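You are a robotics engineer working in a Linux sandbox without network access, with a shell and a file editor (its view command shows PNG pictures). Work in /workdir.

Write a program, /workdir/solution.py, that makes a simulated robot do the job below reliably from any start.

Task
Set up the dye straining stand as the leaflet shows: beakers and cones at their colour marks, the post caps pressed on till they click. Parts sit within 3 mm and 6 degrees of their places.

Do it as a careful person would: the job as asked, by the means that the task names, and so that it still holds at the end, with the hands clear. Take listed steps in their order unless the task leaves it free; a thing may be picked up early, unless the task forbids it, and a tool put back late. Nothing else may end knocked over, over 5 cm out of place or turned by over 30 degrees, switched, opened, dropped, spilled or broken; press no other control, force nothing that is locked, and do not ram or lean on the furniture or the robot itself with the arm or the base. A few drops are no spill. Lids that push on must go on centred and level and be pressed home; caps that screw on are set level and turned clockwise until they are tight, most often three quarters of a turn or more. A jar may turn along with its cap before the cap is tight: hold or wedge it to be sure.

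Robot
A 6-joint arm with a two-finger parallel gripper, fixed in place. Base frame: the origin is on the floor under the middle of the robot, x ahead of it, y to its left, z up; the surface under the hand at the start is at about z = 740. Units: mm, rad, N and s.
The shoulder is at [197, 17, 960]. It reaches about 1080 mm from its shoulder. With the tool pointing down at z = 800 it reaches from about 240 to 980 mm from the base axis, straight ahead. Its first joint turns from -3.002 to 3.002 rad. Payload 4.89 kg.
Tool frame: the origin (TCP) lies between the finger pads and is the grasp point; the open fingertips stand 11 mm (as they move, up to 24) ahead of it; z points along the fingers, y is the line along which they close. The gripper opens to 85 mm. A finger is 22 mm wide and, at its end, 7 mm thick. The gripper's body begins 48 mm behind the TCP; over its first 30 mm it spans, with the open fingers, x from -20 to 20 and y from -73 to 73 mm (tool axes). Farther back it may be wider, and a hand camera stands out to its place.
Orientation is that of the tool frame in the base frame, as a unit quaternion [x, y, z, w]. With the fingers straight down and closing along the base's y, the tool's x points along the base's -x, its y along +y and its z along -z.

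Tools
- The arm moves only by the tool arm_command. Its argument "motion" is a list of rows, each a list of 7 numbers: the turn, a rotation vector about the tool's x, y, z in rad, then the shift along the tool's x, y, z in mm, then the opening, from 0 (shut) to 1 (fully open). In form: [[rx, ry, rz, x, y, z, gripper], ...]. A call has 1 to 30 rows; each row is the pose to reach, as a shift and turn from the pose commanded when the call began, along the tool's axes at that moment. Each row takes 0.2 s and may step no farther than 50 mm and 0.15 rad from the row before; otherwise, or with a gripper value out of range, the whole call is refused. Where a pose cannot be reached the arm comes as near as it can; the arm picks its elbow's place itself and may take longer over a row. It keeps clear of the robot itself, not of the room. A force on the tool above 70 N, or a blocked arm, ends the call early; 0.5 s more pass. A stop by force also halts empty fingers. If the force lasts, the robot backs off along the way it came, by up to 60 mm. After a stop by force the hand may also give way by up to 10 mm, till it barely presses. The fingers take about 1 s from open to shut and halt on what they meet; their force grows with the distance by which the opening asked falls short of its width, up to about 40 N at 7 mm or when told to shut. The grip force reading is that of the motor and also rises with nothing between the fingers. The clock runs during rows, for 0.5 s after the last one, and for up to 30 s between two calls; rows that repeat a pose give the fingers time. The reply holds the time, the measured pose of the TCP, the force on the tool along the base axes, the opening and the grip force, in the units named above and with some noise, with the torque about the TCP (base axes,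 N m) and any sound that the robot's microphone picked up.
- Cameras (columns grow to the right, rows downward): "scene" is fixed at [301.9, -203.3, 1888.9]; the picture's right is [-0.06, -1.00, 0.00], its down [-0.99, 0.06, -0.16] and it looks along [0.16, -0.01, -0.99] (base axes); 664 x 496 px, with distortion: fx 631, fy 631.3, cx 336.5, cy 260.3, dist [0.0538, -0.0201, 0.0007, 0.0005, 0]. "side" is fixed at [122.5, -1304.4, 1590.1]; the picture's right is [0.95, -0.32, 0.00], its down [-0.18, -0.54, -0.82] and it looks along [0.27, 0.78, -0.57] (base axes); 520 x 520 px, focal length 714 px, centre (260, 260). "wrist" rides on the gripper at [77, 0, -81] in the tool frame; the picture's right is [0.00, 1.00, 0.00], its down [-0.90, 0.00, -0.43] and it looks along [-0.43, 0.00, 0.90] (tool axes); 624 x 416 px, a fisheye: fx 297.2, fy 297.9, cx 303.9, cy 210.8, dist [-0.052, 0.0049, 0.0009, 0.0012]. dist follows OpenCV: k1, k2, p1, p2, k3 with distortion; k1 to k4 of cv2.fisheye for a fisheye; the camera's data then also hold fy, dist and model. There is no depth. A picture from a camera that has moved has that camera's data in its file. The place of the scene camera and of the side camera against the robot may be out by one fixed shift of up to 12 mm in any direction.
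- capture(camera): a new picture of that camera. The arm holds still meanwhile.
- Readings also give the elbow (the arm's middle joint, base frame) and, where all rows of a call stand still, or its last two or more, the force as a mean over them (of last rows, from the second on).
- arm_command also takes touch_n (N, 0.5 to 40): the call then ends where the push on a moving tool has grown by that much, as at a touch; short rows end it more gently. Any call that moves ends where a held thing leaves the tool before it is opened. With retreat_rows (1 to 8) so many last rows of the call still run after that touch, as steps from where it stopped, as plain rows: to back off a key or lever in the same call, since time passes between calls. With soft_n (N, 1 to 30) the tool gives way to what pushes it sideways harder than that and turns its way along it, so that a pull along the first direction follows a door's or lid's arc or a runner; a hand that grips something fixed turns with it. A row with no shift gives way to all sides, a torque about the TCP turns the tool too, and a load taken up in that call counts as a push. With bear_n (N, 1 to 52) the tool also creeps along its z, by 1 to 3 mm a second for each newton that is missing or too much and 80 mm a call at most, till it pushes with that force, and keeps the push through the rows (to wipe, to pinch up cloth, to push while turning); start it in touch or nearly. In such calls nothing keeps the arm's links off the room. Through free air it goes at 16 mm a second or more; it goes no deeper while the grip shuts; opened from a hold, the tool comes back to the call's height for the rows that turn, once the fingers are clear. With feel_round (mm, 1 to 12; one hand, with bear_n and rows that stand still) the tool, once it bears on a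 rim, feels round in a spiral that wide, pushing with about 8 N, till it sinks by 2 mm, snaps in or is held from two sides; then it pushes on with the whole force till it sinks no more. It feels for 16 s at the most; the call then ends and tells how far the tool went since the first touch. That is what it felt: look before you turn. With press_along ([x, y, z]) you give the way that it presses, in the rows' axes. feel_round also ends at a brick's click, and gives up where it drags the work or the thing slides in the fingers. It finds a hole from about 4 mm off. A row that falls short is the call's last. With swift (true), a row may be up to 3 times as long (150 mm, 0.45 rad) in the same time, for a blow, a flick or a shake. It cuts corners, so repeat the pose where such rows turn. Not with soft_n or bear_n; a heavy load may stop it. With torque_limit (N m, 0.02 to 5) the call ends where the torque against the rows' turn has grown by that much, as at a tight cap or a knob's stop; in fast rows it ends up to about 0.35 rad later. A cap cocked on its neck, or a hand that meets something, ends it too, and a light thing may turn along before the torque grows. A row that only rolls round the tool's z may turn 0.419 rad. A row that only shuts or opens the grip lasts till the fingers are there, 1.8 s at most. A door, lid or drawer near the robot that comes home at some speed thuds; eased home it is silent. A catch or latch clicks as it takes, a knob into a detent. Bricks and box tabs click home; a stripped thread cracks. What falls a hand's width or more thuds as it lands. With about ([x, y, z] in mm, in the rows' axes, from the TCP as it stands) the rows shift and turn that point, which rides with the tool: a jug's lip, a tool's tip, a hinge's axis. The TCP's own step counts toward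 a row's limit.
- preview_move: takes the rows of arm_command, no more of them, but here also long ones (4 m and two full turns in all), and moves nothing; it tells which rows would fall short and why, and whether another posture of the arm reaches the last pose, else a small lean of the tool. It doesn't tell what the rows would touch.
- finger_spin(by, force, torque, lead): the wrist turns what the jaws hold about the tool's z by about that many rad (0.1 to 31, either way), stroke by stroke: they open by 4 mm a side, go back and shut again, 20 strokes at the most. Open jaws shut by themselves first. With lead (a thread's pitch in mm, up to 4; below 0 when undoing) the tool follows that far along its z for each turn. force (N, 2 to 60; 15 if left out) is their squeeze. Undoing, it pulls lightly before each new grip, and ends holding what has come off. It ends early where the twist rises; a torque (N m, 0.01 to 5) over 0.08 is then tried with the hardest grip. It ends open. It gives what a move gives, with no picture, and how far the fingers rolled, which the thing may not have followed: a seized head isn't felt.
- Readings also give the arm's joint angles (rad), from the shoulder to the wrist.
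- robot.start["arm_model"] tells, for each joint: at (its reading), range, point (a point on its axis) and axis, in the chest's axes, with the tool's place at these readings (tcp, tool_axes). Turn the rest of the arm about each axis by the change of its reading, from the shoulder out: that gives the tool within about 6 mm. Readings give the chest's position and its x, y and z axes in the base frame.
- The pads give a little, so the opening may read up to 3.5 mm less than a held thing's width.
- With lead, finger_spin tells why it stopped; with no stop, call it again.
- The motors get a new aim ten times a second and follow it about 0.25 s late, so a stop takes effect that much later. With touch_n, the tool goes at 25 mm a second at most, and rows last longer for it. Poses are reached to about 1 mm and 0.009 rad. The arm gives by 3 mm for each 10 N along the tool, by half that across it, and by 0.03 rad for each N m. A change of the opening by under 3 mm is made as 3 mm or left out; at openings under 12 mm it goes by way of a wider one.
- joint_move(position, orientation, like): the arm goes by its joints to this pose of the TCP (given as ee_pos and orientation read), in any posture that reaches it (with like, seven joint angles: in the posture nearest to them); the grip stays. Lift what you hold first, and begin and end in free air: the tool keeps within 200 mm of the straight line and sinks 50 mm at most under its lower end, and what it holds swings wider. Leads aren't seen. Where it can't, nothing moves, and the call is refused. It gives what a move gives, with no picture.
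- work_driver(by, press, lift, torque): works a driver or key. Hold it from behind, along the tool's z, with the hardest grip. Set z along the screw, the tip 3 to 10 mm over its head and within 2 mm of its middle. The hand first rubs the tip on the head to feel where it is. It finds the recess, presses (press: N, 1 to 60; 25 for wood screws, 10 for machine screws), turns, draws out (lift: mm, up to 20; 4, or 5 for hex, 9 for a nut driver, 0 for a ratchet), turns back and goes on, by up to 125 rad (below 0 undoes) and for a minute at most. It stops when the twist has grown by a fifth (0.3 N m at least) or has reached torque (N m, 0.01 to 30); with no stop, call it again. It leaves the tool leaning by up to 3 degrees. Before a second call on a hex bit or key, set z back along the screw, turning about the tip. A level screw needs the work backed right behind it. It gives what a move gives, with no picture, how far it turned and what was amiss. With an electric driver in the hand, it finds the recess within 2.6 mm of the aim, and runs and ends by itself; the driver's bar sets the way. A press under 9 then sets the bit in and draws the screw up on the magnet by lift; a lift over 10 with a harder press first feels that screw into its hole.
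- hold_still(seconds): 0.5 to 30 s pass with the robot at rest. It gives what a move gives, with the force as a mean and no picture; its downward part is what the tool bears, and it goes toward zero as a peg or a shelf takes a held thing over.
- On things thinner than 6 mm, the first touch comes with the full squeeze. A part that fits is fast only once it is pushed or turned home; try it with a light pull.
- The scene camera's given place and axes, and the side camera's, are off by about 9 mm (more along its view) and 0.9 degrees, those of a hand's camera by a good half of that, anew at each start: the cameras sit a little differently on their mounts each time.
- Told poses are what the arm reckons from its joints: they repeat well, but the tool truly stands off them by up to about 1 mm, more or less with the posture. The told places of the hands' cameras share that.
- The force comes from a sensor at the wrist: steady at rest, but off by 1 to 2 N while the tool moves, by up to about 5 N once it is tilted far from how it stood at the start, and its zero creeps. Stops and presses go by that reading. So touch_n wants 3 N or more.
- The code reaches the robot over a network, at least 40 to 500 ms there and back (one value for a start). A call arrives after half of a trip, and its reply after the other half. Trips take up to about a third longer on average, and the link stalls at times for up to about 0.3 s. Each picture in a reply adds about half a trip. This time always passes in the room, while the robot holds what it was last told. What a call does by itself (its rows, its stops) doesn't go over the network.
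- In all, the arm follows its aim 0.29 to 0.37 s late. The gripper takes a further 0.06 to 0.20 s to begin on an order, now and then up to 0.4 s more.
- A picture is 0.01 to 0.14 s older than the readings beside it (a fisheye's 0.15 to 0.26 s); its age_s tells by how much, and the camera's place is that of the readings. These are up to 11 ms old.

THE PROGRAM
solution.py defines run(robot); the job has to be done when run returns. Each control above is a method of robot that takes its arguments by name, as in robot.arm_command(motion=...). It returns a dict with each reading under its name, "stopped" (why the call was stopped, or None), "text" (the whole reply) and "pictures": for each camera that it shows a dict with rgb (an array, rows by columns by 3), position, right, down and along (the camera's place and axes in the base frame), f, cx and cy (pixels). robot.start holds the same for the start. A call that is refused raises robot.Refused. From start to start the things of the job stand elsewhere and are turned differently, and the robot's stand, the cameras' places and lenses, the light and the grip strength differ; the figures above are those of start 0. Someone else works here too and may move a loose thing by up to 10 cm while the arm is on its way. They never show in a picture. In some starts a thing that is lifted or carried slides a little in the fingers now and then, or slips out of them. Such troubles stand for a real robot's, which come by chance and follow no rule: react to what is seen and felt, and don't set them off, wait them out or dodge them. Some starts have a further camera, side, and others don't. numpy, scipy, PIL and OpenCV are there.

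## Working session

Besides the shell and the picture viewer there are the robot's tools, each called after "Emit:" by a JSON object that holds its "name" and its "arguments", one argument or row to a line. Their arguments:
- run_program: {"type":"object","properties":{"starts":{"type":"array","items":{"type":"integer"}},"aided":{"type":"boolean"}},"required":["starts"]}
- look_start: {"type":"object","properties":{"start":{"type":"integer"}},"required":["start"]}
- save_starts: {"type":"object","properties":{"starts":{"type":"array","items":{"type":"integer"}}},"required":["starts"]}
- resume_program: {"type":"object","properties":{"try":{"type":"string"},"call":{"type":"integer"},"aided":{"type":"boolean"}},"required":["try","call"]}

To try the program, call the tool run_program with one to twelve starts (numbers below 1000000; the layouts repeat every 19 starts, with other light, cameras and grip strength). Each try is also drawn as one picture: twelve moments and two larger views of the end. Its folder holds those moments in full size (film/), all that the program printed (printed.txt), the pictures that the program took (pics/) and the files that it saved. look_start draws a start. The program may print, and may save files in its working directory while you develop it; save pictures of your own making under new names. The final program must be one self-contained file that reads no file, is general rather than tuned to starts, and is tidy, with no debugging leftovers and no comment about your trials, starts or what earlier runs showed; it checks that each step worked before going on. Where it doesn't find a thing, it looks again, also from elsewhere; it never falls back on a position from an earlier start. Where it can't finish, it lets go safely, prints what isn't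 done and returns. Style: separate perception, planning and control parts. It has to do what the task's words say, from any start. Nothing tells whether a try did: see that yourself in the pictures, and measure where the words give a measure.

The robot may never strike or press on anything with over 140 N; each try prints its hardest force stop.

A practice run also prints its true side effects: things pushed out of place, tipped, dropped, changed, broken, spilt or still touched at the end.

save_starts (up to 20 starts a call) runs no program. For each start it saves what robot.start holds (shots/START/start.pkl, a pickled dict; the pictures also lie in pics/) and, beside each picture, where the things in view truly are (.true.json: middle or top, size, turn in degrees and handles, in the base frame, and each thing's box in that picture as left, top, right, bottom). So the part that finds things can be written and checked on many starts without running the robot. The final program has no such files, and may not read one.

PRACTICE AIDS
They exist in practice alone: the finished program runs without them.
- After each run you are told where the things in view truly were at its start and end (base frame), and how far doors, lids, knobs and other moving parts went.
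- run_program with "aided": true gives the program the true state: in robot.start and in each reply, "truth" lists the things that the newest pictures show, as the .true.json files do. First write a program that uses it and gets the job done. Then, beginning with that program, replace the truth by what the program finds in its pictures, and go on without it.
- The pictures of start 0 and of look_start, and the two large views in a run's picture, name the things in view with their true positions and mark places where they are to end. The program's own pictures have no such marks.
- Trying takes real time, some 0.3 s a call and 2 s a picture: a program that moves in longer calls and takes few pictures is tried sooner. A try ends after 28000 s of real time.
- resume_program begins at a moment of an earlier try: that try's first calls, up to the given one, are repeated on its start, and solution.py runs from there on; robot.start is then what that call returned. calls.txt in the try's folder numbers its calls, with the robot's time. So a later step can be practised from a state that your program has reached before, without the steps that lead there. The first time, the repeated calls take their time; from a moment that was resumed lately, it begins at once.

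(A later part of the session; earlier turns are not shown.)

View /workdir/tmp/a.png

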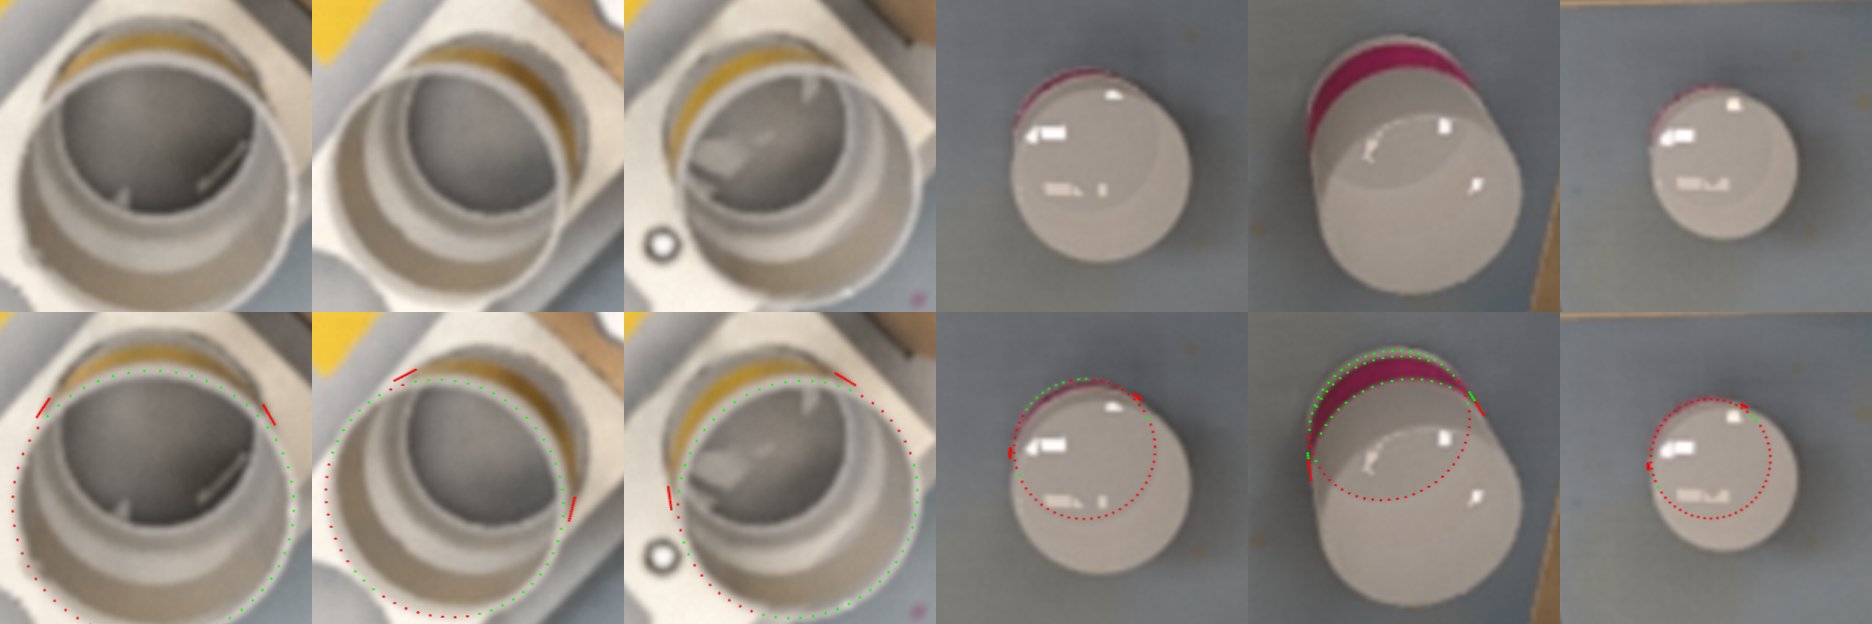

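```bash
cd /workdir && sed -n '112,219p' runs/015_start33/dev.txt | grep -E "send 1[0-9]|bear|misfit|SETB" | uniq | cut -c1-130; sed -n '238,266p' runs/015_start33/dev.txt | grep -E "send|misfit" | cut -c1-130;  grep -nE "INDUCED|SETBACK|study|locate|plan |stayed|leant|SHOULDER" runs/015_start5/dev.txt | cut -c1-190 | awk '/sieve slipped/{c++} c>=2' | head -30
```

```text
   send 15 {'touch_n': 5} NOT short [  0.59  -0.39 -16.8 ] F [0.1 1.2 1.9] op 22.1 stopped in row 7: TOUCH
    misfit [ 1.08 14.13  0.15]
   send 6 {'bear_n': 9, 'soft_n': 2} ok short [0.4 0.3 2.5] F [-0.4  1.2  1.7] op 22.1 
    misfit [ 0.5  11.27  0.21]
   send 15 {'touch_n': 5} NOT short [ -0.27   0.2  -15.95] F [1.7 1.4 0.1] op 22.1 stopped in row 7: TOUCH
    misfit [ 0.73 12.86  0.19]
   send 6 {'bear_n': 9, 'soft_n': 2} NOT short [-0.1  0.2  5.6] F [1.1 1.3 1.4] op 22.1 
    misfit [0.79 7.32 0.25]
   send 15 {'touch_n': 5} NOT short [  0.17   0.54 -15.81] F [0.7 0.9 1. ] op 22.1 stopped in row 8: TOUCH
    misfit [ 0.65 12.82  0.36]
   send 6 {'bear_n': 9, 'soft_n': 2} NOT short [ 0.2 -0.2  5.8] F [0.5 0.8 1.3] op 22.1 
    misfit [0.77 7.02 0.47]
   send 15 {'touch_n': 5} NOT short [ -0.03  -0.17 -16.17] F [0.7 1.9 1.7] op 22.1 stopped in row 6: TOUCH
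    misfit [ 1.28 13.45  0.19]
   send 6 {'bear_n': 9, 'soft_n': 2} ok short [-0.3 -0.4  0.5] F [-0.9  1.7  7.6] op 22.1 
    misfit [ 0.59 13.76  0.22]
   send 15 {'touch_n': 5} NOT short [ -0.29   0.51 -18.56] F [0.7 1.3 1.9] op 22.1 stopped in row 5: TOUCH
    misfit [ 2.9  15.46  0.24]
   send 15 {'touch_n': 5} NOT short [ -1.62   0.03 -16.46] F [1.1 1.  2.1] op 22.1 stopped in row 7: TOUCH
    misfit [ 1.28 13.07  0.34]
   send 6 {'bear_n': 9, 'soft_n': 2} ok short [ 0.7 -0.3  2.5] F [2.8 1.6 2.9] op 22.1 
    misfit [ 1.21 11.72  0.46]
SETBACK the first post would not go into its place
   send 18 {'touch_n': 4} ok short [ 0.21 -0.42 -0.58] F [0.4 0.7 0.9] op 36.8 
   send 9 {'touch_n': 6} ok short [ 0.38 -0.04 -0.45] F [-0.3  0.1 -0.9] op 22.1 
   send 2 {'touch_n': 6} ok short [ 0.01 -0.04  0.84] F [-0.2 -0.2 -0.8] op 22.1 
   send 2 {'touch_n': 5} ok short [ 0.11 -0.04 -0.06] F [ 0.3  0.2 -0.8] op 22.1 
   send 15 {'touch_n': 5} NOT short [-0.19  0.06 -2.26] F [-0.5  0.1  0.3] op 22.1 stopped in row 15: TOUCH
    misfit [ 0.33 -0.83  0.25]
    misfit [ 0.33 -0.83  0.25]
    misfit [1.12 0.97 1.32]
781:SETBACK the sieve slipped out of the fingers
788:  locate loose sieve 0 True (447.7 -97.6 776.4 | yaw -150.9 tilt 90.0) moved [ -86.06  200.99 -129.27] sup 0.86
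792:  study loose sieve 0 False (447.7 -97.6 776.4 | yaw -150.9 tilt 90.0) moved [0. 0. 0.] sup 0.17 TRUE yellow beaker err [-94.84  18.58 -23.6 ] tilt 0
794:  locate loose sieve 0 False (447.7 -97.6 776.4 | yaw -150.9 tilt 90.0) moved [0. 0. 0.] sup 0.03
796:  locate loose sieve 0 True (441.0 -92.3 772.4 | yaw -2.8 tilt 76.2) moved [-6.93  5.16 -1.53] sup 0.64
800:  study loose sieve 0 True (498.2 -81.6 747.6 | yaw 6.8 tilt 100.2) moved [ 36.62  10.51 -29.15] sup 0.70 TRUE yellow beaker err [-65.15  34.24 -54.28] tilt 0
801:SETBACK no sieve was found that the hand can take
808:  locate loose sieve 0 False (498.2 -81.6 747.6 | yaw 6.8 tilt 100.2) moved [0. 0. 0.] sup 0.48
810:  locate loose sieve 0 True (278.6 -15.8 767.4 | yaw -167.8 tilt 90.0) moved [-212.67   75.87   21.68] sup 0.87
811:   send 17 {} ok short [ 0.16 -0.32 -0.43] F [ 0.  -0.3 -0.8] op 85.2 SHOULDER -0.85
813:   send 21 {} ok short [0.3  0.44 0.04] F [ 1.2 -1.8 -0.1] op 85.2 SHOULDER -0.85
815:   send 22 {} ok short [-0.03 -0.09  0.3 ] F [-0.3 -0.3 -0.9] op 85.2 SHOULDER -0.85
817:  study loose sieve 0 False (278.6 -15.8 767.4 | yaw -167.8 tilt 90.0) moved [0. 0. 0.] sup 0.03 TRUE pestle err [-276.82  -26.88  -27.6 ] tilt 0
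818:   send 24 {} ok short [-0.5   0.14 -0.39] F [-0.5  0.  -1.5] op 85.2 SHOULDER -0.85
820:  locate loose sieve 0 True (256.6 188.3 767.4 | yaw -93.3 tilt 90.0) moved [-29.04 195.22   0.  ] sup 0.71
821:   send 27 {} ok short [ 0.1  -0.42  0.79] F [ 0.7 -0.6 -0.4] op 85.2 SHOULDER -0.77
825:  study loose sieve 0 False (256.6 188.3 767.4 | yaw -93.3 tilt 90.0) moved [0. 0. 0.] sup 0.00 TRUE pestle err [-305.85  168.34  -27.6 ] tilt 0
835:  study loose sieve 0 False (296.1 -318.4 767.4 | yaw 128.9 tilt 90.0) moved [0. 0. 0.] sup 0.06 TRUE mesh sieve err [-242.03   34.54   -3.6 ] tilt 36
837:  locate loose sieve 0 True (307.4 -431.4 778.6 | yaw -2.8 tilt 102.5) moved [  10.22 -107.97    8.89] sup 0.88
841:  study loose sieve 0 False (307.4 -431.4 778.6 | yaw -2.8 tilt 102.5) moved [0. 0. 0.] sup 0.16 TRUE mesh sieve err [-231.81  -73.43    5.29] tilt 36
848:  plan loose sieve 0 REGRIP (288.0 -306.5 767.4 | yaw 28.9 tilt 90.0) lean 54/36 yaw -151/-0 open 70
850:  locate loose sieve 0 True (223.9 -182.2 767.4 | yaw -106.9 tilt 90.0) moved [-44.91 126.02   0.  ] sup 0.85
854:  study loose sieve 0 False (223.9 -182.2 767.4 | yaw -106.9 tilt 90.0) moved [0. 0. 0.] sup 0.02 TRUE stand base err [-301.12    4.45    2.4 ] tilt 0
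856:  locate loose sieve 0 True (243.5 6.7 767.4 | yaw 25.3 tilt 90.0) moved [ 19.75 189.61  -0.  ] sup 0.86
857:   send 23 {} ok short [0.81 0.27 0.68] F [-0.4 -0.3 -1.3] op 85.2 SHOULDER -0.83
859:   send 21 {} ok short [-0.56 -0.38 -0.04] F [ 0.4 -1.6  0.3] op 85.2 SHOULDER -0.83
862:  study loose sieve 0 True (301.3 17.0 774.2 | yaw 91.5 tilt 88.7) moved [37.19 12.98  7.03] sup 0.60 TRUE pestle err [-261.18   -3.96  -20.57] tilt 0
863:  plan loose sieve 0 REGRIP (301.3 17.0 774.2 | yaw 94.7 tilt 88.7) lean 45/42 yaw -167/0 open 70
865:  stayed False sup 0.00
866:  locate loose sieve 0 False (301.3 17.0 774.2 | yaw 91.5 tilt 88.7) moved [0. 0. 0.] sup 0.00
```

```bash
cd /workdir; ls; wc -l src/*.py; cat build.sh; cat drops.txt; cat src/a_geometry.py src/b_shapes.py
```

```text
build.sh
dev.txt
drops.txt
pics
runs
shots
solution.py
src
start0
tmp
    98 src/a_geometry.py
   134 src/b_shapes.py
   169 src/c_kit.py
   321 src/d_measure.py
   144 src/e_search.py
   379 src/f_scene.py
   365 src/g_plan.py
    84 src/h_arm.py
   413 src/i_job.py
  2107 total
#!/bin/bash
cd /workdir
if [ "$1" = final ]; then cat src/*.py > solution.py; else cat src/*.py tmp/devtail.py > solution.py; fi
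python3 -c "import ast;ast.parse(open('/workdir/solution.py').read())" && wc -l solution.py
{'post':.5,'beaker':.35,'cone':.35,'pestle':.6,'plate':.3,'bridge':.3,'sieve':.2,'cap':.2}
"""Assembles the dye straining stand with one arm and its hand camera.

The file has five parts: geometry, the kit's shapes, perception, planning and control.
Lengths are in mm, poses are 4 x 4 matrices in the robot's base frame.
"""
import time
from collections import Counter
from copy import copy
from dataclasses import dataclass
from itertools import permutations, product

import cv2
import numpy as np
from scipy.spatial.transform import Rotation

# ======================================================================================
# Geometry
# ======================================================================================

X, Y, Z = np.eye(3)


def unit(v):
    return v / np.maximum(np.linalg.norm(v, axis=-1, keepdims=True), 1e-9)


def dot(a, b):
    return np.einsum("...i,...i->...", a, b)


def pose(place=(0, 0, 0), axes=np.eye(3)):
    out = np.eye(4)
    out[:3, :3], out[:3, 3] = axes, place
    return out


def turn(axis, degrees):
    return pose(axes=Rotation.from_rotvec(np.radians(degrees) * unit(np.array(axis, float))).as_matrix())


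def shift(x=0.0, y=0.0, z=0.0):
    return pose((x, y, z))


def inverse(frame):
    return np.linalg.inv(frame)


def apply(frame, points):
    return np.asarray(points, float) @ frame[:3, :3].T + frame[:3, 3]


def rotation_vector(frame):
    return Rotation.from_matrix(frame[:3, :3]).as_rotvec()


def nudged(frame, step, about):
    """The frame shifted by step[:3] and turned by step[3:] about a point."""
    axes = cv2.Rodrigues(np.array(step[3:], float))[0]
    return pose(about + step[:3] - axes @ about, axes) @ frame


def angle(a, b):
    return np.degrees(np.arccos(np.clip(unit(a) @ unit(b), -1, 1)))


def heading(vector):
    return np.degrees(np.arctan2(vector[1], vector[0]))


def aligning(a, b):
    """The smallest turn that takes direction a to direction b."""
    axis = np.cross(a, b)
    if np.linalg.norm(axis) < 1e-9:
        axis = np.cross(a, X if abs(a[0]) < 0.9 else Y)
    return turn(axis, angle(a, b))


def between(a, b, share):
    """The pose that lies that share of the way from a to b."""
    part = Rotation.from_rotvec(share * rotation_vector(inverse(a) @ b)).as_matrix()
    return pose(a[:3, 3] + share * (b[:3, 3] - a[:3, 3]), a[:3, :3] @ part)


def apart(a, b):
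    """The distance (mm) and the angle (degrees) between two poses."""
    return np.linalg.norm(a[:3, 3] - b[:3, 3]), np.degrees(np.linalg.norm(rotation_vector(inverse(a) @ b)))


def box_distance(points, middle, half):
    gap = np.abs(points - middle) - half
    return np.linalg.norm(np.maximum(gap, 0), axis=-1) + np.minimum(gap.max(axis=-1), 0)


def circle(count):
    a = (np.arange(count) + 0.5) * 2 * np.pi / count
    return np.stack([np.cos(a), np.sin(a), np.zeros(count)], axis=1)


# ======================================================================================
# The kit's shapes
# ======================================================================================

# A cue weighs red, green and blue so that it is higher on a thing than beside it.
LIGHT = np.array([0.33, 0.34, 0.33])
WOOD = np.array([1.0, 0.0, -0.9])
CUES = {"yellow": np.array([0.4, 0.5, -0.9]), "pink": np.array([0.6, -0.8, 0.2]),
        "teal": np.array([-0.9, 0.45, 0.45])}
SPACING = 2.5
EDGE, PAINT, RIDGE = 0, 1, 2


class Shape:
    """A rigid thing: the edges that show in a picture, its solid and points on its skin.

    Each edge sample holds its place, its tangent, and for both faces that meet there
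    the outward normal and the way into that face.
    """

    def __init__(self, name, cue, height, symmetry=0, top=1, wall=None, contrast=0.2, translucent=False):
        """Symmetry counts the like turns about z (0: round). Top and wall say whether these
        faces are lighter (1) or darker (-1) than the ground; with no wall, only tops give edges."""
        self.name, self.cue, self.height, self.symmetry = name, cue, height, symmetry
        self.top, self.wall, self.contrast, self.translucent = top, wall, contrast, translucent
        self.middle = np.array([0, 0, height / 2])
        self.lying = 90         # its tilt when it lies on its side
        self.ambiguous = False  # whether it looks much the same however it rests
        self.shadowed = False   # whether the hand's shadow may make its top darker than its walls
        self.hanging = 0.0      # how far above the ground it is kept when upright
        self.samples, self.limbs, self.solids, self.hollows, self.skin = [], [], [], [], []

    def add_edge(self, place, tangent, normals, ways, kind=EDGE, cue=None):
        fields = (place, tangent, *normals, *ways, self.cue if cue is None else cue, (kind, 0, 0))
        self.samples.append(np.stack([np.broadcast_to(f, place.shape) for f in fields], axis=1))

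    def add_line(self, a, b, normals, ways, least=2, **look):
        a, b = np.array(a, float), np.array(b, float)
        length = np.linalg.norm(b - a)
        along = np.linspace(1.5, length - 1.5, max(least, int(length / SPACING)))
        self.add_edge(a + along[:, None] * unit(b - a), unit(b - a), normals, ways, **look)

    def add_ring(self, centre, radius, normals, ways, **look):
        """Normals and ways are given as (outward, upward)."""
        out = circle(max(int(min(56, 6 * radius)), int(2 * np.pi * radius / SPACING)))
        normals, ways = ([r * out + z * Z for r, z in pairs] for pairs in (normals, ways))
        self.add_edge(centre + radius * out, np.cross(Z, out), normals, ways, **look)

    def add_box(self, middle, half, edges=True, mesh=5.0):
        middle, half = np.array(middle, float), np.array(half, float)
        self.solids.append(lambda p: box_distance(p, middle, half))
        grid = np.stack(np.meshgrid(*[np.linspace(-h, h, int(2 * h / mesh) + 2) for h in half]), -1).reshape(-1, 3)
        self.skin.append(middle + grid[box_distance(grid, 0, half) > -1e-6])
        for k in range(3 if edges else 0):
            along, first, second = np.roll(np.eye(3), -k, axis=0)
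            for a in (first, -first):
                for b in (second, -second):
                    corner = middle + (a + b) * half
                    self.add_line(corner - along * half, corner + along * half, (a, b), (-b, -a), least=24)

    def add_bore(self, x, y, radius, low, high, chamfer=0.0):
        """A round hole. Only one with a chamfer gives edges."""
        def distance(p):
            return np.maximum(np.hypot(p[..., 0] - x, p[..., 1] - y) - radius - 0.5 * chamfer, low - p[..., 2])
        self.hollows.append(distance)
        if chamfer:
            slope, rise = (-0.58, 0.81), (0.81, 0.58)
            self.add_ring((x, y, high), radius + chamfer, ((0, 1), slope), ((1, 0), -np.array(rise)))
            self.add_ring((x, y, high - chamfer), radius, (slope, (-1, 0)), (rise, (0, -1)))

    def add_mark(self, x, y, z, half, cue):
        middle, half = np.array([x, y, z], float), np.array([*half, 0.0])
        for out, along in ((X, Y), (-X, Y), (Y, X), (-Y, X)):
            self.add_line(middle + (out - along) * half, middle + (out + along) * half,
                          (Z, Z), (-out, out), kind=PAINT, cue=cue)

    def add_turned(self, profile, rings=(), limbs=(), at=(0, 0), cue=None):
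        """A solid of revolution. Its (radius, height) profile runs counter-clockwise."""
        profile, centre = np.array(profile, float), np.array([*at, 0.0])
        sides = np.roll(profile, -1, axis=0) - profile
        ways = unit(sides)
        normals = ways[:, ::-1] * (1, -1)
        for k in rings:
            self.add_ring(centre + profile[k, 1] * Z, profile[k, 0], (normals[k - 1], normals[k]),
                          (-ways[k - 1], ways[k]), cue=cue)
        for k in limbs:
            self.add_limb(profile[k], profile[k] + sides[k], centre, cue)
        for start, side in zip(profile, sides):
            for radius, z in np.linspace(start, start + side, int(np.linalg.norm(side) / 4) + 2)[:-1]:
                if radius > 0:
                    self.skin.append(centre + z * Z + radius * circle(max(8, int(1.5 * radius))))
        self.solids.append(turned_distance(profile, centre))

    def add_limb(self, start, end, centre=np.zeros(3), cue=None):
        """A round wall, whose outline depends on where it is seen from."""
        start, end = np.array(start, float), np.array(end, float)
        length = np.linalg.norm(end - start)
        way = (end - start) / length
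        for along in np.linspace(1, length - 1, max(2, int(length / 1.5))):
            self.limbs.append([*centre[:2], *(start + along * way), *way, *(self.cue if cue is None else cue)])

    def finish(self):
        self.samples = np.concatenate(self.samples or [np.zeros((0, 8, 3))])
        self.limbs = np.array(self.limbs).reshape(-1, 9)
        self.skin = np.concatenate(self.skin)
        self.skin = self.skin[self.distance(self.skin) < 0.5]
        self.radius = np.linalg.norm(self.skin - self.middle, axis=1).max()
        self.flat = self.radius > 3 * self.height
        return self

    def distance(self, points):
        out = np.min([solid(points) for solid in self.solids], axis=0)
        for hollow in self.hollows:
            out = np.maximum(out, -hollow(points))
        return out


def turned_distance(profile, centre, cell=0.2, border=6.0):
    """The signed distance to a solid of revolution, tabulated over radius and height."""
    low = np.array([0, profile[:, 1].min() - border])
    count = np.ceil((profile.max(axis=0) + border - low) / cell).astype(int)
    inside = np.zeros(count[::-1], np.uint8)
    cv2.fillPoly(inside, [np.round((profile - low) / cell).astype(np.int32)], 1)
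    table = cell * (cv2.distanceTransform(1 - inside, cv2.DIST_L2, 5) - cv2.distanceTransform(inside, cv2.DIST_L2, 5))

    def distance(points):
        flat = np.stack([np.hypot(points[..., 0] - centre[0], points[..., 1] - centre[1]), points[..., 2]], -1)
        index = (flat - low) / cell
        held = np.clip(index, 0, count - 1)
        near = table[(held[..., 1] + 0.5).astype(int), (held[..., 0] + 0.5).astype(int)]
        return near + cell * np.linalg.norm(index - held, axis=-1)
    return distance
```

```bash
cd /workdir; cat src/c_kit.py src/d_measure.py
```

```text
COLOURS = ("yellow", "pink", "teal")
MAT_HALF, MAT_HEIGHT = np.array([428.0, 147.5]), 9.0
BASE_HALF = np.array([150.0, 60.0])
DECK, SOCKET_FLOOR, ROW, MARK_ROW = 22.0, 6.0, 18.0, -36.0
PITCH, POST_REACH, RECESS_REACH = 74.0, 128.0, 118.0
SLAB, POST_SHOULDER, COLLAR, RACK_TOP = 12.0, 111.5, 52.0, 58.0


def make_mat():
    shape = Shape("mat", -WOOD, MAT_HEIGHT, symmetry=2)
    shape.add_box((0, 0, MAT_HEIGHT / 2), (*MAT_HALF, MAT_HEIGHT / 2), edges=False, mesh=40)
    shape.add_mark(0, 0, MAT_HEIGHT, MAT_HALF, -WOOD)
    return shape.finish()


def make_rack():
    shape = Shape("rack", WOOD, RACK_TOP, symmetry=2)
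    shape.add_box((0, 0, RACK_TOP - 4), (113, 31, 4), edges=False)
    for side in (-1, 1):
        shape.add_box((side * 108, 0, RACK_TOP / 2), (5, 31, RACK_TOP / 2), edges=False)
    for k in (-1, 0, 1):
        shape.add_bore(k * PITCH, 0, 25, 0, RACK_TOP)
    return shape.finish()


def make_base(mark_cues=(-LIGHT, -LIGHT, -LIGHT)):
    shape = Shape("base", LIGHT, DECK, symmetry=1)
    shape.add_box((0, 0, DECK / 2), (*BASE_HALF, DECK / 2))
    for k, cue in enumerate(mark_cues):
        shape.add_mark((k - 1) * PITCH, MARK_ROW, DECK + 0.25, (17.9, 10.9), cue)
    shape.add_bore(RECESS_REACH, MARK_ROW, 12.5, SOCKET_FLOOR, DECK)
    for side in (-1, 1):
        shape.add_turned([(0, DECK), (4, DECK), (4, 33), (0, 33)], at=(side * PITCH / 2, ROW))
        middle = np.array([side * POST_REACH, ROW, DECK])
        shape.hollows.append(lambda p, m=middle: box_distance(p, m, (11.5, 11.5, DECK - SOCKET_FLOOR)))
    return shape.finish()


def make_slab(name, cue, half_length, hole_radius, pin_reach, pin_radius):
    shape = Shape(name, cue, SLAB, symmetry=2)
    shape.add_box((0, 0, SLAB / 2), (half_length, 29, SLAB / 2))
    for k in (-1, 0, 1):
        shape.add_bore(k * PITCH, 0, hole_radius, -SLAB, SLAB, chamfer=1)
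    for side in (-1, 1):
        shape.add_bore(side * pin_reach, 0, pin_radius, -SLAB, SLAB, chamfer=1)
    return shape.finish()


def make_post():
    shape = Shape("post", WOOD, 134, symmetry=4, top=0, wall=-1)
    shape.shadowed = True
    shape.add_box((0, 0, POST_SHOULDER / 2), (11, 11, POST_SHOULDER / 2))
    shape.add_turned([(0, 110), (4.9, 110), (4.9, 131), (3.4, 134), (0, 134)], rings=(3,), cue=-WOOD)
    shape.add_limb((4.9, POST_SHOULDER), (4.9, 131), cue=LIGHT)
    return shape.finish()


def make_beaker(colour):
    shape = Shape(colour + " beaker", CUES[colour], 58, contrast=0.3, translucent=True)
    shape.add_turned([(0, 0), (24, 0), (24, 58), (22.5, 58), (22.5, 2), (0, 2)])
    for height, way in ((31.4, 1), (50.7, -1)):
        shape.add_ring((0, 0, height), 24.2, ((1, 0), (1, 0)), ((0, way), (0, -way)), kind=PAINT)
    shape.add_limb((24.4, 31.4), (24.4, 50.7))
    shape.add_ring((0, 0, 58.7), 23.3, ((0, 1), (0, 1)), ((1, 0), (1, 0)), kind=RIDGE)
    return shape.finish()


def make_cone(colour):
    shape = Shape(colour + " cone", CUES[colour], 69, top=0, wall=0, contrast=0.4)
    shape.lying, shape.hanging = 65, RACK_TOP - COLLAR
    shape.add_turned([(2, 0), (4, 0), (4, 16), (23.5, 42), (23.5, COLLAR), (28.1, COLLAR), (28.1, 69), (25, 69),
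                      (25, 55), (20.4, 55), (20.4, 43), (2, 18)], rings=(5, 6, 7, 9), limbs=(5,))
    return shape.finish()


def make_sieve():
    shape = Shape("sieve", LIGHT, 21, contrast=0.3)
    shape.add_turned([(0, 0), (24.5, 0), (24.5, 10), (28.1, 10), (28.1, 21), (22.8, 21), (22.8, 2), (0, 2)],
                     rings=(4, 5))
    return shape.finish()


def make_cap():
    shape = Shape("cap", -LIGHT, 18, top=0, wall=0, contrast=0.4)
    shape.ambiguous = True
    shape.add_turned([(5.1, 0), (11, 0), (11, 13.2), (8.2, 18), (0, 18), (0, 13), (5.1, 13)],
                     rings=(1, 2, 3), limbs=(1, 2))
    shape.add_ring((0, 0, 0), 5.1, ((0, -1), (0, -1)), ((1, 0), (-1, 0)), kind=PAINT, cue=LIGHT)
    return shape.finish()


def make_pestle():
    shape = Shape("pestle", 1.3 * WOOD, 92, top=-1, wall=-1, contrast=0.35)
    shape.add_turned([(0, 0), (9.7, 0), (11.8, 2.5), (11.8, 22), (6.8, 36.5), (8, 82), (8.8, 85), (8.8, 88.5),
                      (5.6, 92), (0, 92)], rings=(1, 2, 7, 8), limbs=(2, 3, 4))
    return shape.finish()


MAT, RACK, BASE, POST = make_mat(), make_rack(), make_base(), make_post()
PLATE = make_slab("well plate", LIGHT, 106.2, 24.7, PITCH / 2, 4.5)
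BRIDGE = make_slab("bridge", 0.7 * WOOD, 145.2, 24.3, POST_REACH, 5.4)
BEAKERS = {colour: make_beaker(colour) for colour in COLOURS}
CONES = {colour: make_cone(colour) for colour in COLOURS}
SIEVE, CAP, PESTLE = make_sieve(), make_cap(), make_pestle()


@dataclass(eq=False)
class Step:
    """One part's place in the stand."""
    name: str
    shape: Shape
    seat: np.ndarray      # the part's pose on the base
    holders: tuple        # the things that take it
    entry: float          # how far above its seat it first meets them


def leaflet(colours):
    """The leaflet's stages in their order, for the colours of the marks along the row."""
    row = [((k - 1) * PITCH, colour) for k, colour in enumerate(colours)]
    ends = [(-POST_REACH, "first"), (POST_REACH, "second")]
    shoulder = SOCKET_FLOOR + POST_SHOULDER
    cone = shoulder + SLAB - COLLAR
    return [
        [Step("well plate", PLATE, shift(0, ROW, DECK), ("base",), 11)],
        [Step(f"{end} post", POST, shift(x, ROW, SOCKET_FLOOR), ("base",), 16) for x, end in ends],
        [Step(f"{colour} beaker", BEAKERS[colour], shift(x, ROW, DECK), ("well plate",), 12) for x, colour in row],
        [Step("bridge", BRIDGE, shift(0, ROW, shoulder), ("first post", "second post"), 23)],
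        [Step(f"{end} cap", CAP, shift(x, ROW, shoulder + SLAB), (f"{end} post",), 11) for x, end in ends],
        [Step(f"{colour} cone", CONES[colour], shift(x, ROW, cone), ("bridge",), 24) for x, colour in row],
        [Step(f"sieve for the {colour} cone", SIEVE, shift(x, ROW, cone + 59), (f"{colour} cone",), 10)
         for x, colour in row],
        [Step("pestle", PESTLE, shift(RECESS_REACH, MARK_ROW, SOCKET_FLOOR), ("base",), 16)]]


# The hand as boxes (middle, half size) in the tool frame.

PAD_HALF_WIDTH = 11.0
BOX_OUTLINE = np.array([p for p in np.ndindex(3, 3, 3) if p.count(1) <= 1]) - 1.0


def span(x, y, z):
    ends = np.array([x, y, z], float)
    return ends.mean(axis=1), np.abs(ends[:, 1] - ends[:, 0]) / 2


PALM = span((-20, 20), (-45, 45), (-80, -55))
HAND_BODY = [PALM, span((-39, 39), (-39, 39), (-150, -76)), span((-46, 46), (-46, 46), (-240, -140)),
             span((62, 104), (-20, 20), (-116, -74)), span((35, 70), (-10, 10), (-135, -95)),
             span((-64, -35), (-22, 22), (-140, -92))]


def fingertip(opening):
    """How far the fingertips stand ahead of the TCP."""
    return np.sqrt(57 ** 2 - (opening / 2 - 6) ** 2) - 32.8


def finger_boxes(opening):
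    inner, tip, boxes = opening / 2, fingertip(opening), []
    knuckle, elbow = 62 + 0.13 * opening, inner + 32
    for side in (-1, 1):
        for half_width, ys, zs in ((PAD_HALF_WIDTH, (inner, inner + 7.5), (tip - 38, tip)),
                                   (8, (inner + 7, inner + 13.5), (tip - 45, tip - 8)),
                                   (19.5, (inner, elbow), (tip - 55, tip - 38)),
                                   (19.5, (inner * 0.6, (elbow + knuckle) / 2), (tip - 72, tip - 50)),
                                   (19.5, (inner * 0.3, knuckle), (-95, tip - 64))):
            boxes.append(span((-half_width, half_width), side * np.array(ys), zs))
    return boxes


# ======================================================================================
# Perception: cameras and the fitting of shapes to pictures
# ======================================================================================

NOMINAL_TILT = np.degrees(np.arcsin(0.43))
NOMINAL_MOUNT = shift(77, 0, -81) @ turn(Y, -NOMINAL_TILT) @ turn(Z, 90)


@dataclass(eq=False)
class Body:
    """A shape at a pose."""
    shape: Shape
    pose: np.ndarray

    @property
    def middle(self):
        return apply(self.pose, self.shape.middle)

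    @property
    def axis(self):
        return self.pose[:3, 2]

    @property
    def skin(self):
        return apply(self.pose, self.shape.skin)

    @property
    def bottom(self):
        return self.skin[:, 2].min()

    @property
    def top(self):
        return self.skin[:, 2].max()

    def distance(self, points):
        return self.shape.distance(apply(inverse(self.pose), points))

    def near(self, place, reach):
        return np.linalg.norm(self.middle - place) < self.shape.radius + reach

    def at(self, new_pose):
        return Body(self.shape, new_pose)


class View:
    """One picture of the hand camera, with the pose that the tool had."""

    def __init__(self, picture, mount, opening):
        told = pose(picture["position"], np.column_stack([picture[k] for k in ("right", "down", "along")]))
        told[:3, :3] = Rotation.from_matrix(told[:3, :3]).as_matrix()
        self.tool = told @ inverse(NOMINAL_MOUNT)
        self.opening = opening
        self.focal = np.array([picture["f"], picture.get("fy", picture["f"])], float)
        self.centre = np.array([picture["cx"], picture["cy"]], float)
        self.bend = np.array(picture.get("dist", np.zeros(4)), float)
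        self.fisheye = picture.get("model") == "fisheye"
        self.rgb = np.ascontiguousarray(picture["rgb"])
        self.image = cv2.GaussianBlur(self.rgb.astype(np.float32), (0, 0), 0.7)
        self.lit = self.lit_part()
        self.set_mount(mount)

    def set_mount(self, mount):
        self.mount = mount
        self.free = self.lit & ~self.hand_part()

    @property
    def camera(self):
        return self.tool @ self.mount

    def lit_part(self):
        """The picture less its border and the black corners outside the lens' circle."""
        height, width = self.rgb.shape[:2]
        rows, columns = np.mgrid[:height, :width]
        reach = np.hypot(columns - self.centre[0], rows - self.centre[1])
        bright = cv2.blur(self.rgb.max(axis=2), (3, 3)) > 35
        lit = reach < np.percentile(reach[bright], 99.7) - 3 if bright.any() else bright
        lit[:3], lit[-3:], lit[:, :3], lit[:, -3:] = False, False, False, False
        return lit

    def hand_part(self):
        mask = np.zeros(self.rgb.shape[:2], np.uint8)
        for middle, half in finger_boxes(self.opening) + [PALM]:
            pixels = self.project(apply(self.tool, middle + (half + 1.2) * BOX_OUTLINE))
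            cv2.fillConvexPoly(mask, cv2.convexHull(np.round(pixels).astype(np.int32)), 1)
        return mask > 0

    def project(self, points):
        local = apply(inverse(self.camera), points)
        across = np.maximum(np.hypot(local[..., 0], local[..., 1]), 1e-9)
        theta = np.minimum(np.arctan2(across, local[..., 2]), 1.5)
        k = self.bend
        if self.fisheye:
            t2 = theta ** 2
            radius = theta * (1 + t2 * (k[0] + t2 * (k[1] + t2 * (k[2] + t2 * k[3]))))
        else:
            radius = np.tan(theta)
            radius = radius * (1 + k[0] * radius ** 2 + k[1] * np.minimum(radius, 1) ** 4)
        return local[..., :2] * (radius / across)[..., None] * self.focal + self.centre

    def shows(self, pixels):
        height, width = self.free.shape
        return self.free[np.clip(pixels[..., 1], 0, height - 1).astype(int),
                         np.clip(pixels[..., 0], 0, width - 1).astype(int)]


def sample(image, pixels, method=cv2.INTER_LINEAR):
    pixels = pixels.astype(np.float32)
    return cv2.remap(image, pixels[..., 0], pixels[..., 1], method, borderMode=cv2.BORDER_REPLICATE)


def hidden(points, eye, body, margin):
    """Which of the points the body hides from the eye, were it thicker by the margin."""
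    into = inverse(body.pose)
    points, eye = apply(into, points), apply(into, eye)
    ways, lengths = unit(eye - points), np.linalg.norm(eye - points, axis=1)
    offset = body.shape.middle - points
    nearest = dot(offset, ways)
    inside = (body.shape.radius + max(margin, 0)) ** 2 - dot(offset, offset) + nearest ** 2
    chord = np.sqrt(np.maximum(inside, 0))
    gone, end = np.maximum(nearest - chord, 1.0), np.minimum(nearest + chord, lengths)
    out = np.zeros(len(points), bool)
    live = np.flatnonzero(gone < end)
    while len(live):
        gap = body.shape.distance(points[live] + gone[live, None] * ways[live]) - margin
        out[live[gap < 0]] = True
        gone[live] += np.maximum(gap, 1.5)
        live = live[(gap >= 0) & (gone[live] < end[live])]
    return out


def fixed_edges(shape, eye, up):
    place, tangent, normal1, normal2, way1, way2, cue, kind = shape.samples.transpose(1, 0, 2)
    kind, sight = kind[:, 0], unit(eye - place)
    facing1, facing2 = dot(normal1, sight), dot(normal2, sight)
    crease = (facing1 > 0.12) & (facing2 > 0.12) & (kind == EDGE)
    rise1, rise2 = normal1 @ up, normal2 @ up
    first = np.where(crease, rise1 > rise2, facing1 >= facing2)
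    way = np.where(first[:, None], way1, way2)
    lit = (np.where(first, rise1, rise2) > 0.6) & (kind == EDGE)
    brim = (np.maximum(rise1, rise2) > 0.8) & (np.abs(rise1 - rise2) > 0.3)
    keep = np.where(crease, brim, np.maximum(facing1, facing2) > 0.2)
    keep &= lit | (kind != EDGE) | (shape.wall is not None)
    keep |= kind == RIDGE
    cue = np.where((crease | (kind == RIDGE))[:, None], LIGHT, cue)
    shade = np.where(crease, -shape.shadowed, np.where(lit, shape.top, shape.wall or 0) * (kind == EDGE))
    return [f[keep] for f in (place, tangent, way, cue, shade, kind, crease)]


def limb_edges(shape, eye):
    x, y, radius, z, outward, upward = shape.limbs[:, :6].T
    across = np.hypot(eye[0] - x, eye[1] - y)
    cosine = (radius + (eye[2] - z) * outward / np.maximum(upward, 1e-6)) / np.maximum(across, 1e-6)
    keep = np.flatnonzero(np.abs(cosine) < 0.9)
    spread = np.arccos(cosine[keep])
    keep, spread = np.tile(keep, 2), np.concatenate([spread, -spread])
    bearing = np.arctan2(eye[1] - y, eye[0] - x)[keep] + spread
    out = np.stack([np.cos(bearing), np.sin(bearing), 0 * bearing], axis=1)
    place = np.stack([x, y, z], axis=1)[keep] + radius[keep, None] * out
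    tangent = outward[keep, None] * out + upward[keep, None] * Z
    none = np.zeros(len(keep))
    return place, tangent, -out, shape.limbs[keep, 6:], none + (shape.wall or 0), none, none > 0


class Outline:
    """The edges of a body that face an eye, in the body's own frame."""

    def __init__(self, body, eye):
        into = inverse(body.pose)
        own_eye, up = apply(into, eye), into[:3, :3] @ Z
        pairs = zip(fixed_edges(body.shape, own_eye, up), limb_edges(body.shape, own_eye))
        self.body, self.eye = body, eye
        self.place, self.tangent, self.way, self.cue, self.shade, self.kind, self.crease = map(np.concatenate, pairs)

    def keep(self, which):
        for name in ("place", "tangent", "way", "cue", "shade", "kind", "crease"):
            setattr(self, name, getattr(self, name)[which])

    def thin(self, most):
        self.keep(np.linspace(0, len(self.place) - 1, min(len(self.place), most)).astype(int))

    def drop_hidden(self, others=()):
        blockers = [] if self.body.shape.translucent else [(self.body, -0.45)]
        for other, margin in blockers + [(other, 1.2) for other in others]:
            self.keep(~hidden(apply(self.body.pose, self.place), self.eye, other, margin))

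    def placed(self, at):
        """The samples' places at a pose, and the ways across them, square to the line of sight."""
        place = apply(at, self.place)
        across = unit(np.cross(self.tangent @ at[:3, :3].T, place - self.eye))
        return place, across * np.where(dot(across, self.way @ at[:3, :3].T) < 0, -1, 1)[:, None]


class Trace(Outline):
    """The part of an outline that one view shows."""

    def __init__(self, body, view, others=(), most=400):
        super().__init__(body, view.camera[:3, 3])
        self.view = view
        self.keep(view.shows(view.project(apply(body.pose, self.place))))
        self.thin(most)
        self.drop_hidden(others)

    def responses(self, at, reach):
        """How strongly each edge shows at half-pixel steps across its expected place."""
        view = self.view
        place, across = self.placed(at)
        scale = view.focal[0] / np.linalg.norm(place - self.eye, axis=1)
        pixel = view.project(place)
        step = view.project(place + across / scale[:, None]) - pixel
        offsets = np.arange(-reach - 2.5, reach + 2.6, 0.5)
        pixels = pixel[:, None] + offsets[:, None] * step[:, None]
        colours = sample(view.image, pixels, cv2.INTER_CUBIC)
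        cue, light = np.einsum("nkc,nc->nk", colours, self.cue), colours @ LIGHT
        response = cue[:, 6:-2] - cue[:, 2:-6]
        response = np.maximum(response, self.shade[:, None] * (light[:, 6:-2] - light[:, 2:-6]))
        ridge = self.kind == RIDGE
        response[ridge] = (light[:, 4:-4] - np.maximum(light[:, :-8], light[:, 8:]) / 2
                           - (light[:, :-8] + light[:, 8:]) / 4)[ridge] * 2
        response /= 0.12 * light.mean(axis=1, keepdims=True) + 5
        return place, across, scale, offsets[4:-4], response * view.shows(pixels[:, 4:-4])

    def match(self, at, reach):
        """For each sample: place, way across, pixels per mm, offset of the edge found, and its weight."""
        place, across, scale, offsets, response = self.responses(at, reach)
        inner = response[:, 1:-1]
        peak = (inner >= response[:, :-2]) & (inner > response[:, 2:])
        merit = peak * np.sqrt(np.maximum(inner, 0)) / (1 + (offsets[1:-1] / reach) ** 2)
        rows, best = np.arange(len(place)), merit.argmax(axis=1) + 1
        before, top, after = (response[rows, best + k] for k in (-1, 0, 1))
        offset = offsets[best] + 0.25 * np.clip((after - before) / np.maximum(2 * top - before - after, 1e-6), -1, 1)
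        return place, across, scale, offset, np.clip((top - 0.25) / 0.5, 0, 1) * (merit.max(axis=1) > 0)


def share_in_view(body, view, others):
    """How much of the body's outline lies in the picture with nothing in front of it."""
    whole = Outline(body, view.camera[:3, 3])
    whole.drop_hidden()
    return len(Trace(body, view, others, most=2000).place) / max(len(whole.place), 1)


def without_edges(view, bodies):
    """The view with the edges of those bodies blanked, so that they can't pass for another's."""
    mask = np.zeros(view.free.shape, np.uint8)
    for body in bodies:
        trace = Trace(body, view, [other for other in bodies if other is not body], most=2000)
        for sign in (-1, 1):
            ends = np.stack([trace.place, trace.place + sign * SPACING / 2 * trace.tangent], axis=1)
            cv2.polylines(mask, np.round(view.project(apply(body.pose, ends))).astype(np.int32), False, 1, 2)
    view = copy(view)
    view.free = view.free & (mask == 0)
    return view


def lever(place, across, scale, about):
    """How far each edge moves in the picture for a shift and a turn about a point."""
    return np.hstack([across, np.cross(place - about, across)]) * scale[:, None]


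def trust(offset, weight, reach):
    return weight / (1 + (offset / (0.3 * reach)) ** 2) ** 2


@dataclass
class Sighting:
    """A fitted body, the share of its visible edges that were found, and their number."""
    body: Body
    support: float
    count: int


def fit(body, views, others=(), shifts=(20, 20, 20), turns=(20, 20, 20), reaches=(7, 4, 2, 2), axes=np.eye(3)):
    """Moves the body till its edges lie on those of the pictures.

    Shifts (mm) and turns (degrees) say how far it may be off along the given axes.
    """
    frame = np.kron(np.eye(2), axes)
    prior = frame @ np.diag(1 / np.concatenate([shifts, np.radians(turns)]) ** 2) @ frame.T
    moved = np.zeros(6)
    for reach in reaches:
        traces = [Trace(body, view, others) for view in views]
        for _ in range(2):
            normal, pull, hits, count = prior.copy(), -prior @ moved, 0.0, 0
            for trace in traces:
                if len(trace.place) < 4:
                    continue
                place, across, scale, offset, weight = trace.match(body.pose, reach)
                rows, trusted = lever(place, across, scale, body.middle), trust(offset, weight, max(reach, 3))
                normal += rows.T @ (rows * trusted[:, None])
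                pull += rows.T @ (trusted * offset)
                hits, count = hits + np.sum(weight / (1 + offset ** 4)), count + len(offset)
            step = np.linalg.solve(normal, pull)
            moved += step
            body = body.at(nudged(body.pose, step, body.middle))
    return Sighting(body, hits / (count + 5), count)


def calibrate(base, views):
    """Finds the camera's true seat on the hand, together with the base's pose."""
    mount = views[0].mount
    prior = np.diag(np.concatenate([np.full(6, 1e-3), np.full(3, 0.1), np.full(3, 1e3)]))
    for reach in (14, 10, 7, 5, 3, 2, 2):
        traces = [Trace(base, view) for view in views]
        for _ in range(2):
            normal, pull = prior.copy(), np.zeros(12)
            for view, trace in zip(views, traces):
                if len(trace.place) < 4:
                    continue
                place, across, scale, offset, weight = trace.match(base.pose, reach)
                own = lever(place, across, scale, view.camera[:3, 3]) @ np.kron(np.eye(2), view.tool[:3, :3])
                rows = np.hstack([lever(place, across, scale, base.middle), -own])
                trusted = trust(offset, weight, max(reach, 3))
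                normal += rows.T @ (rows * trusted[:, None])
                pull += rows.T @ (trusted * offset)
            step = np.linalg.solve(normal, pull)
            base = base.at(nudged(base.pose, step[:6], base.middle))
            mount = nudged(mount, step[6:], mount[:3, 3])
            for view in views:
                view.set_mount(mount)
    return mount, base
```

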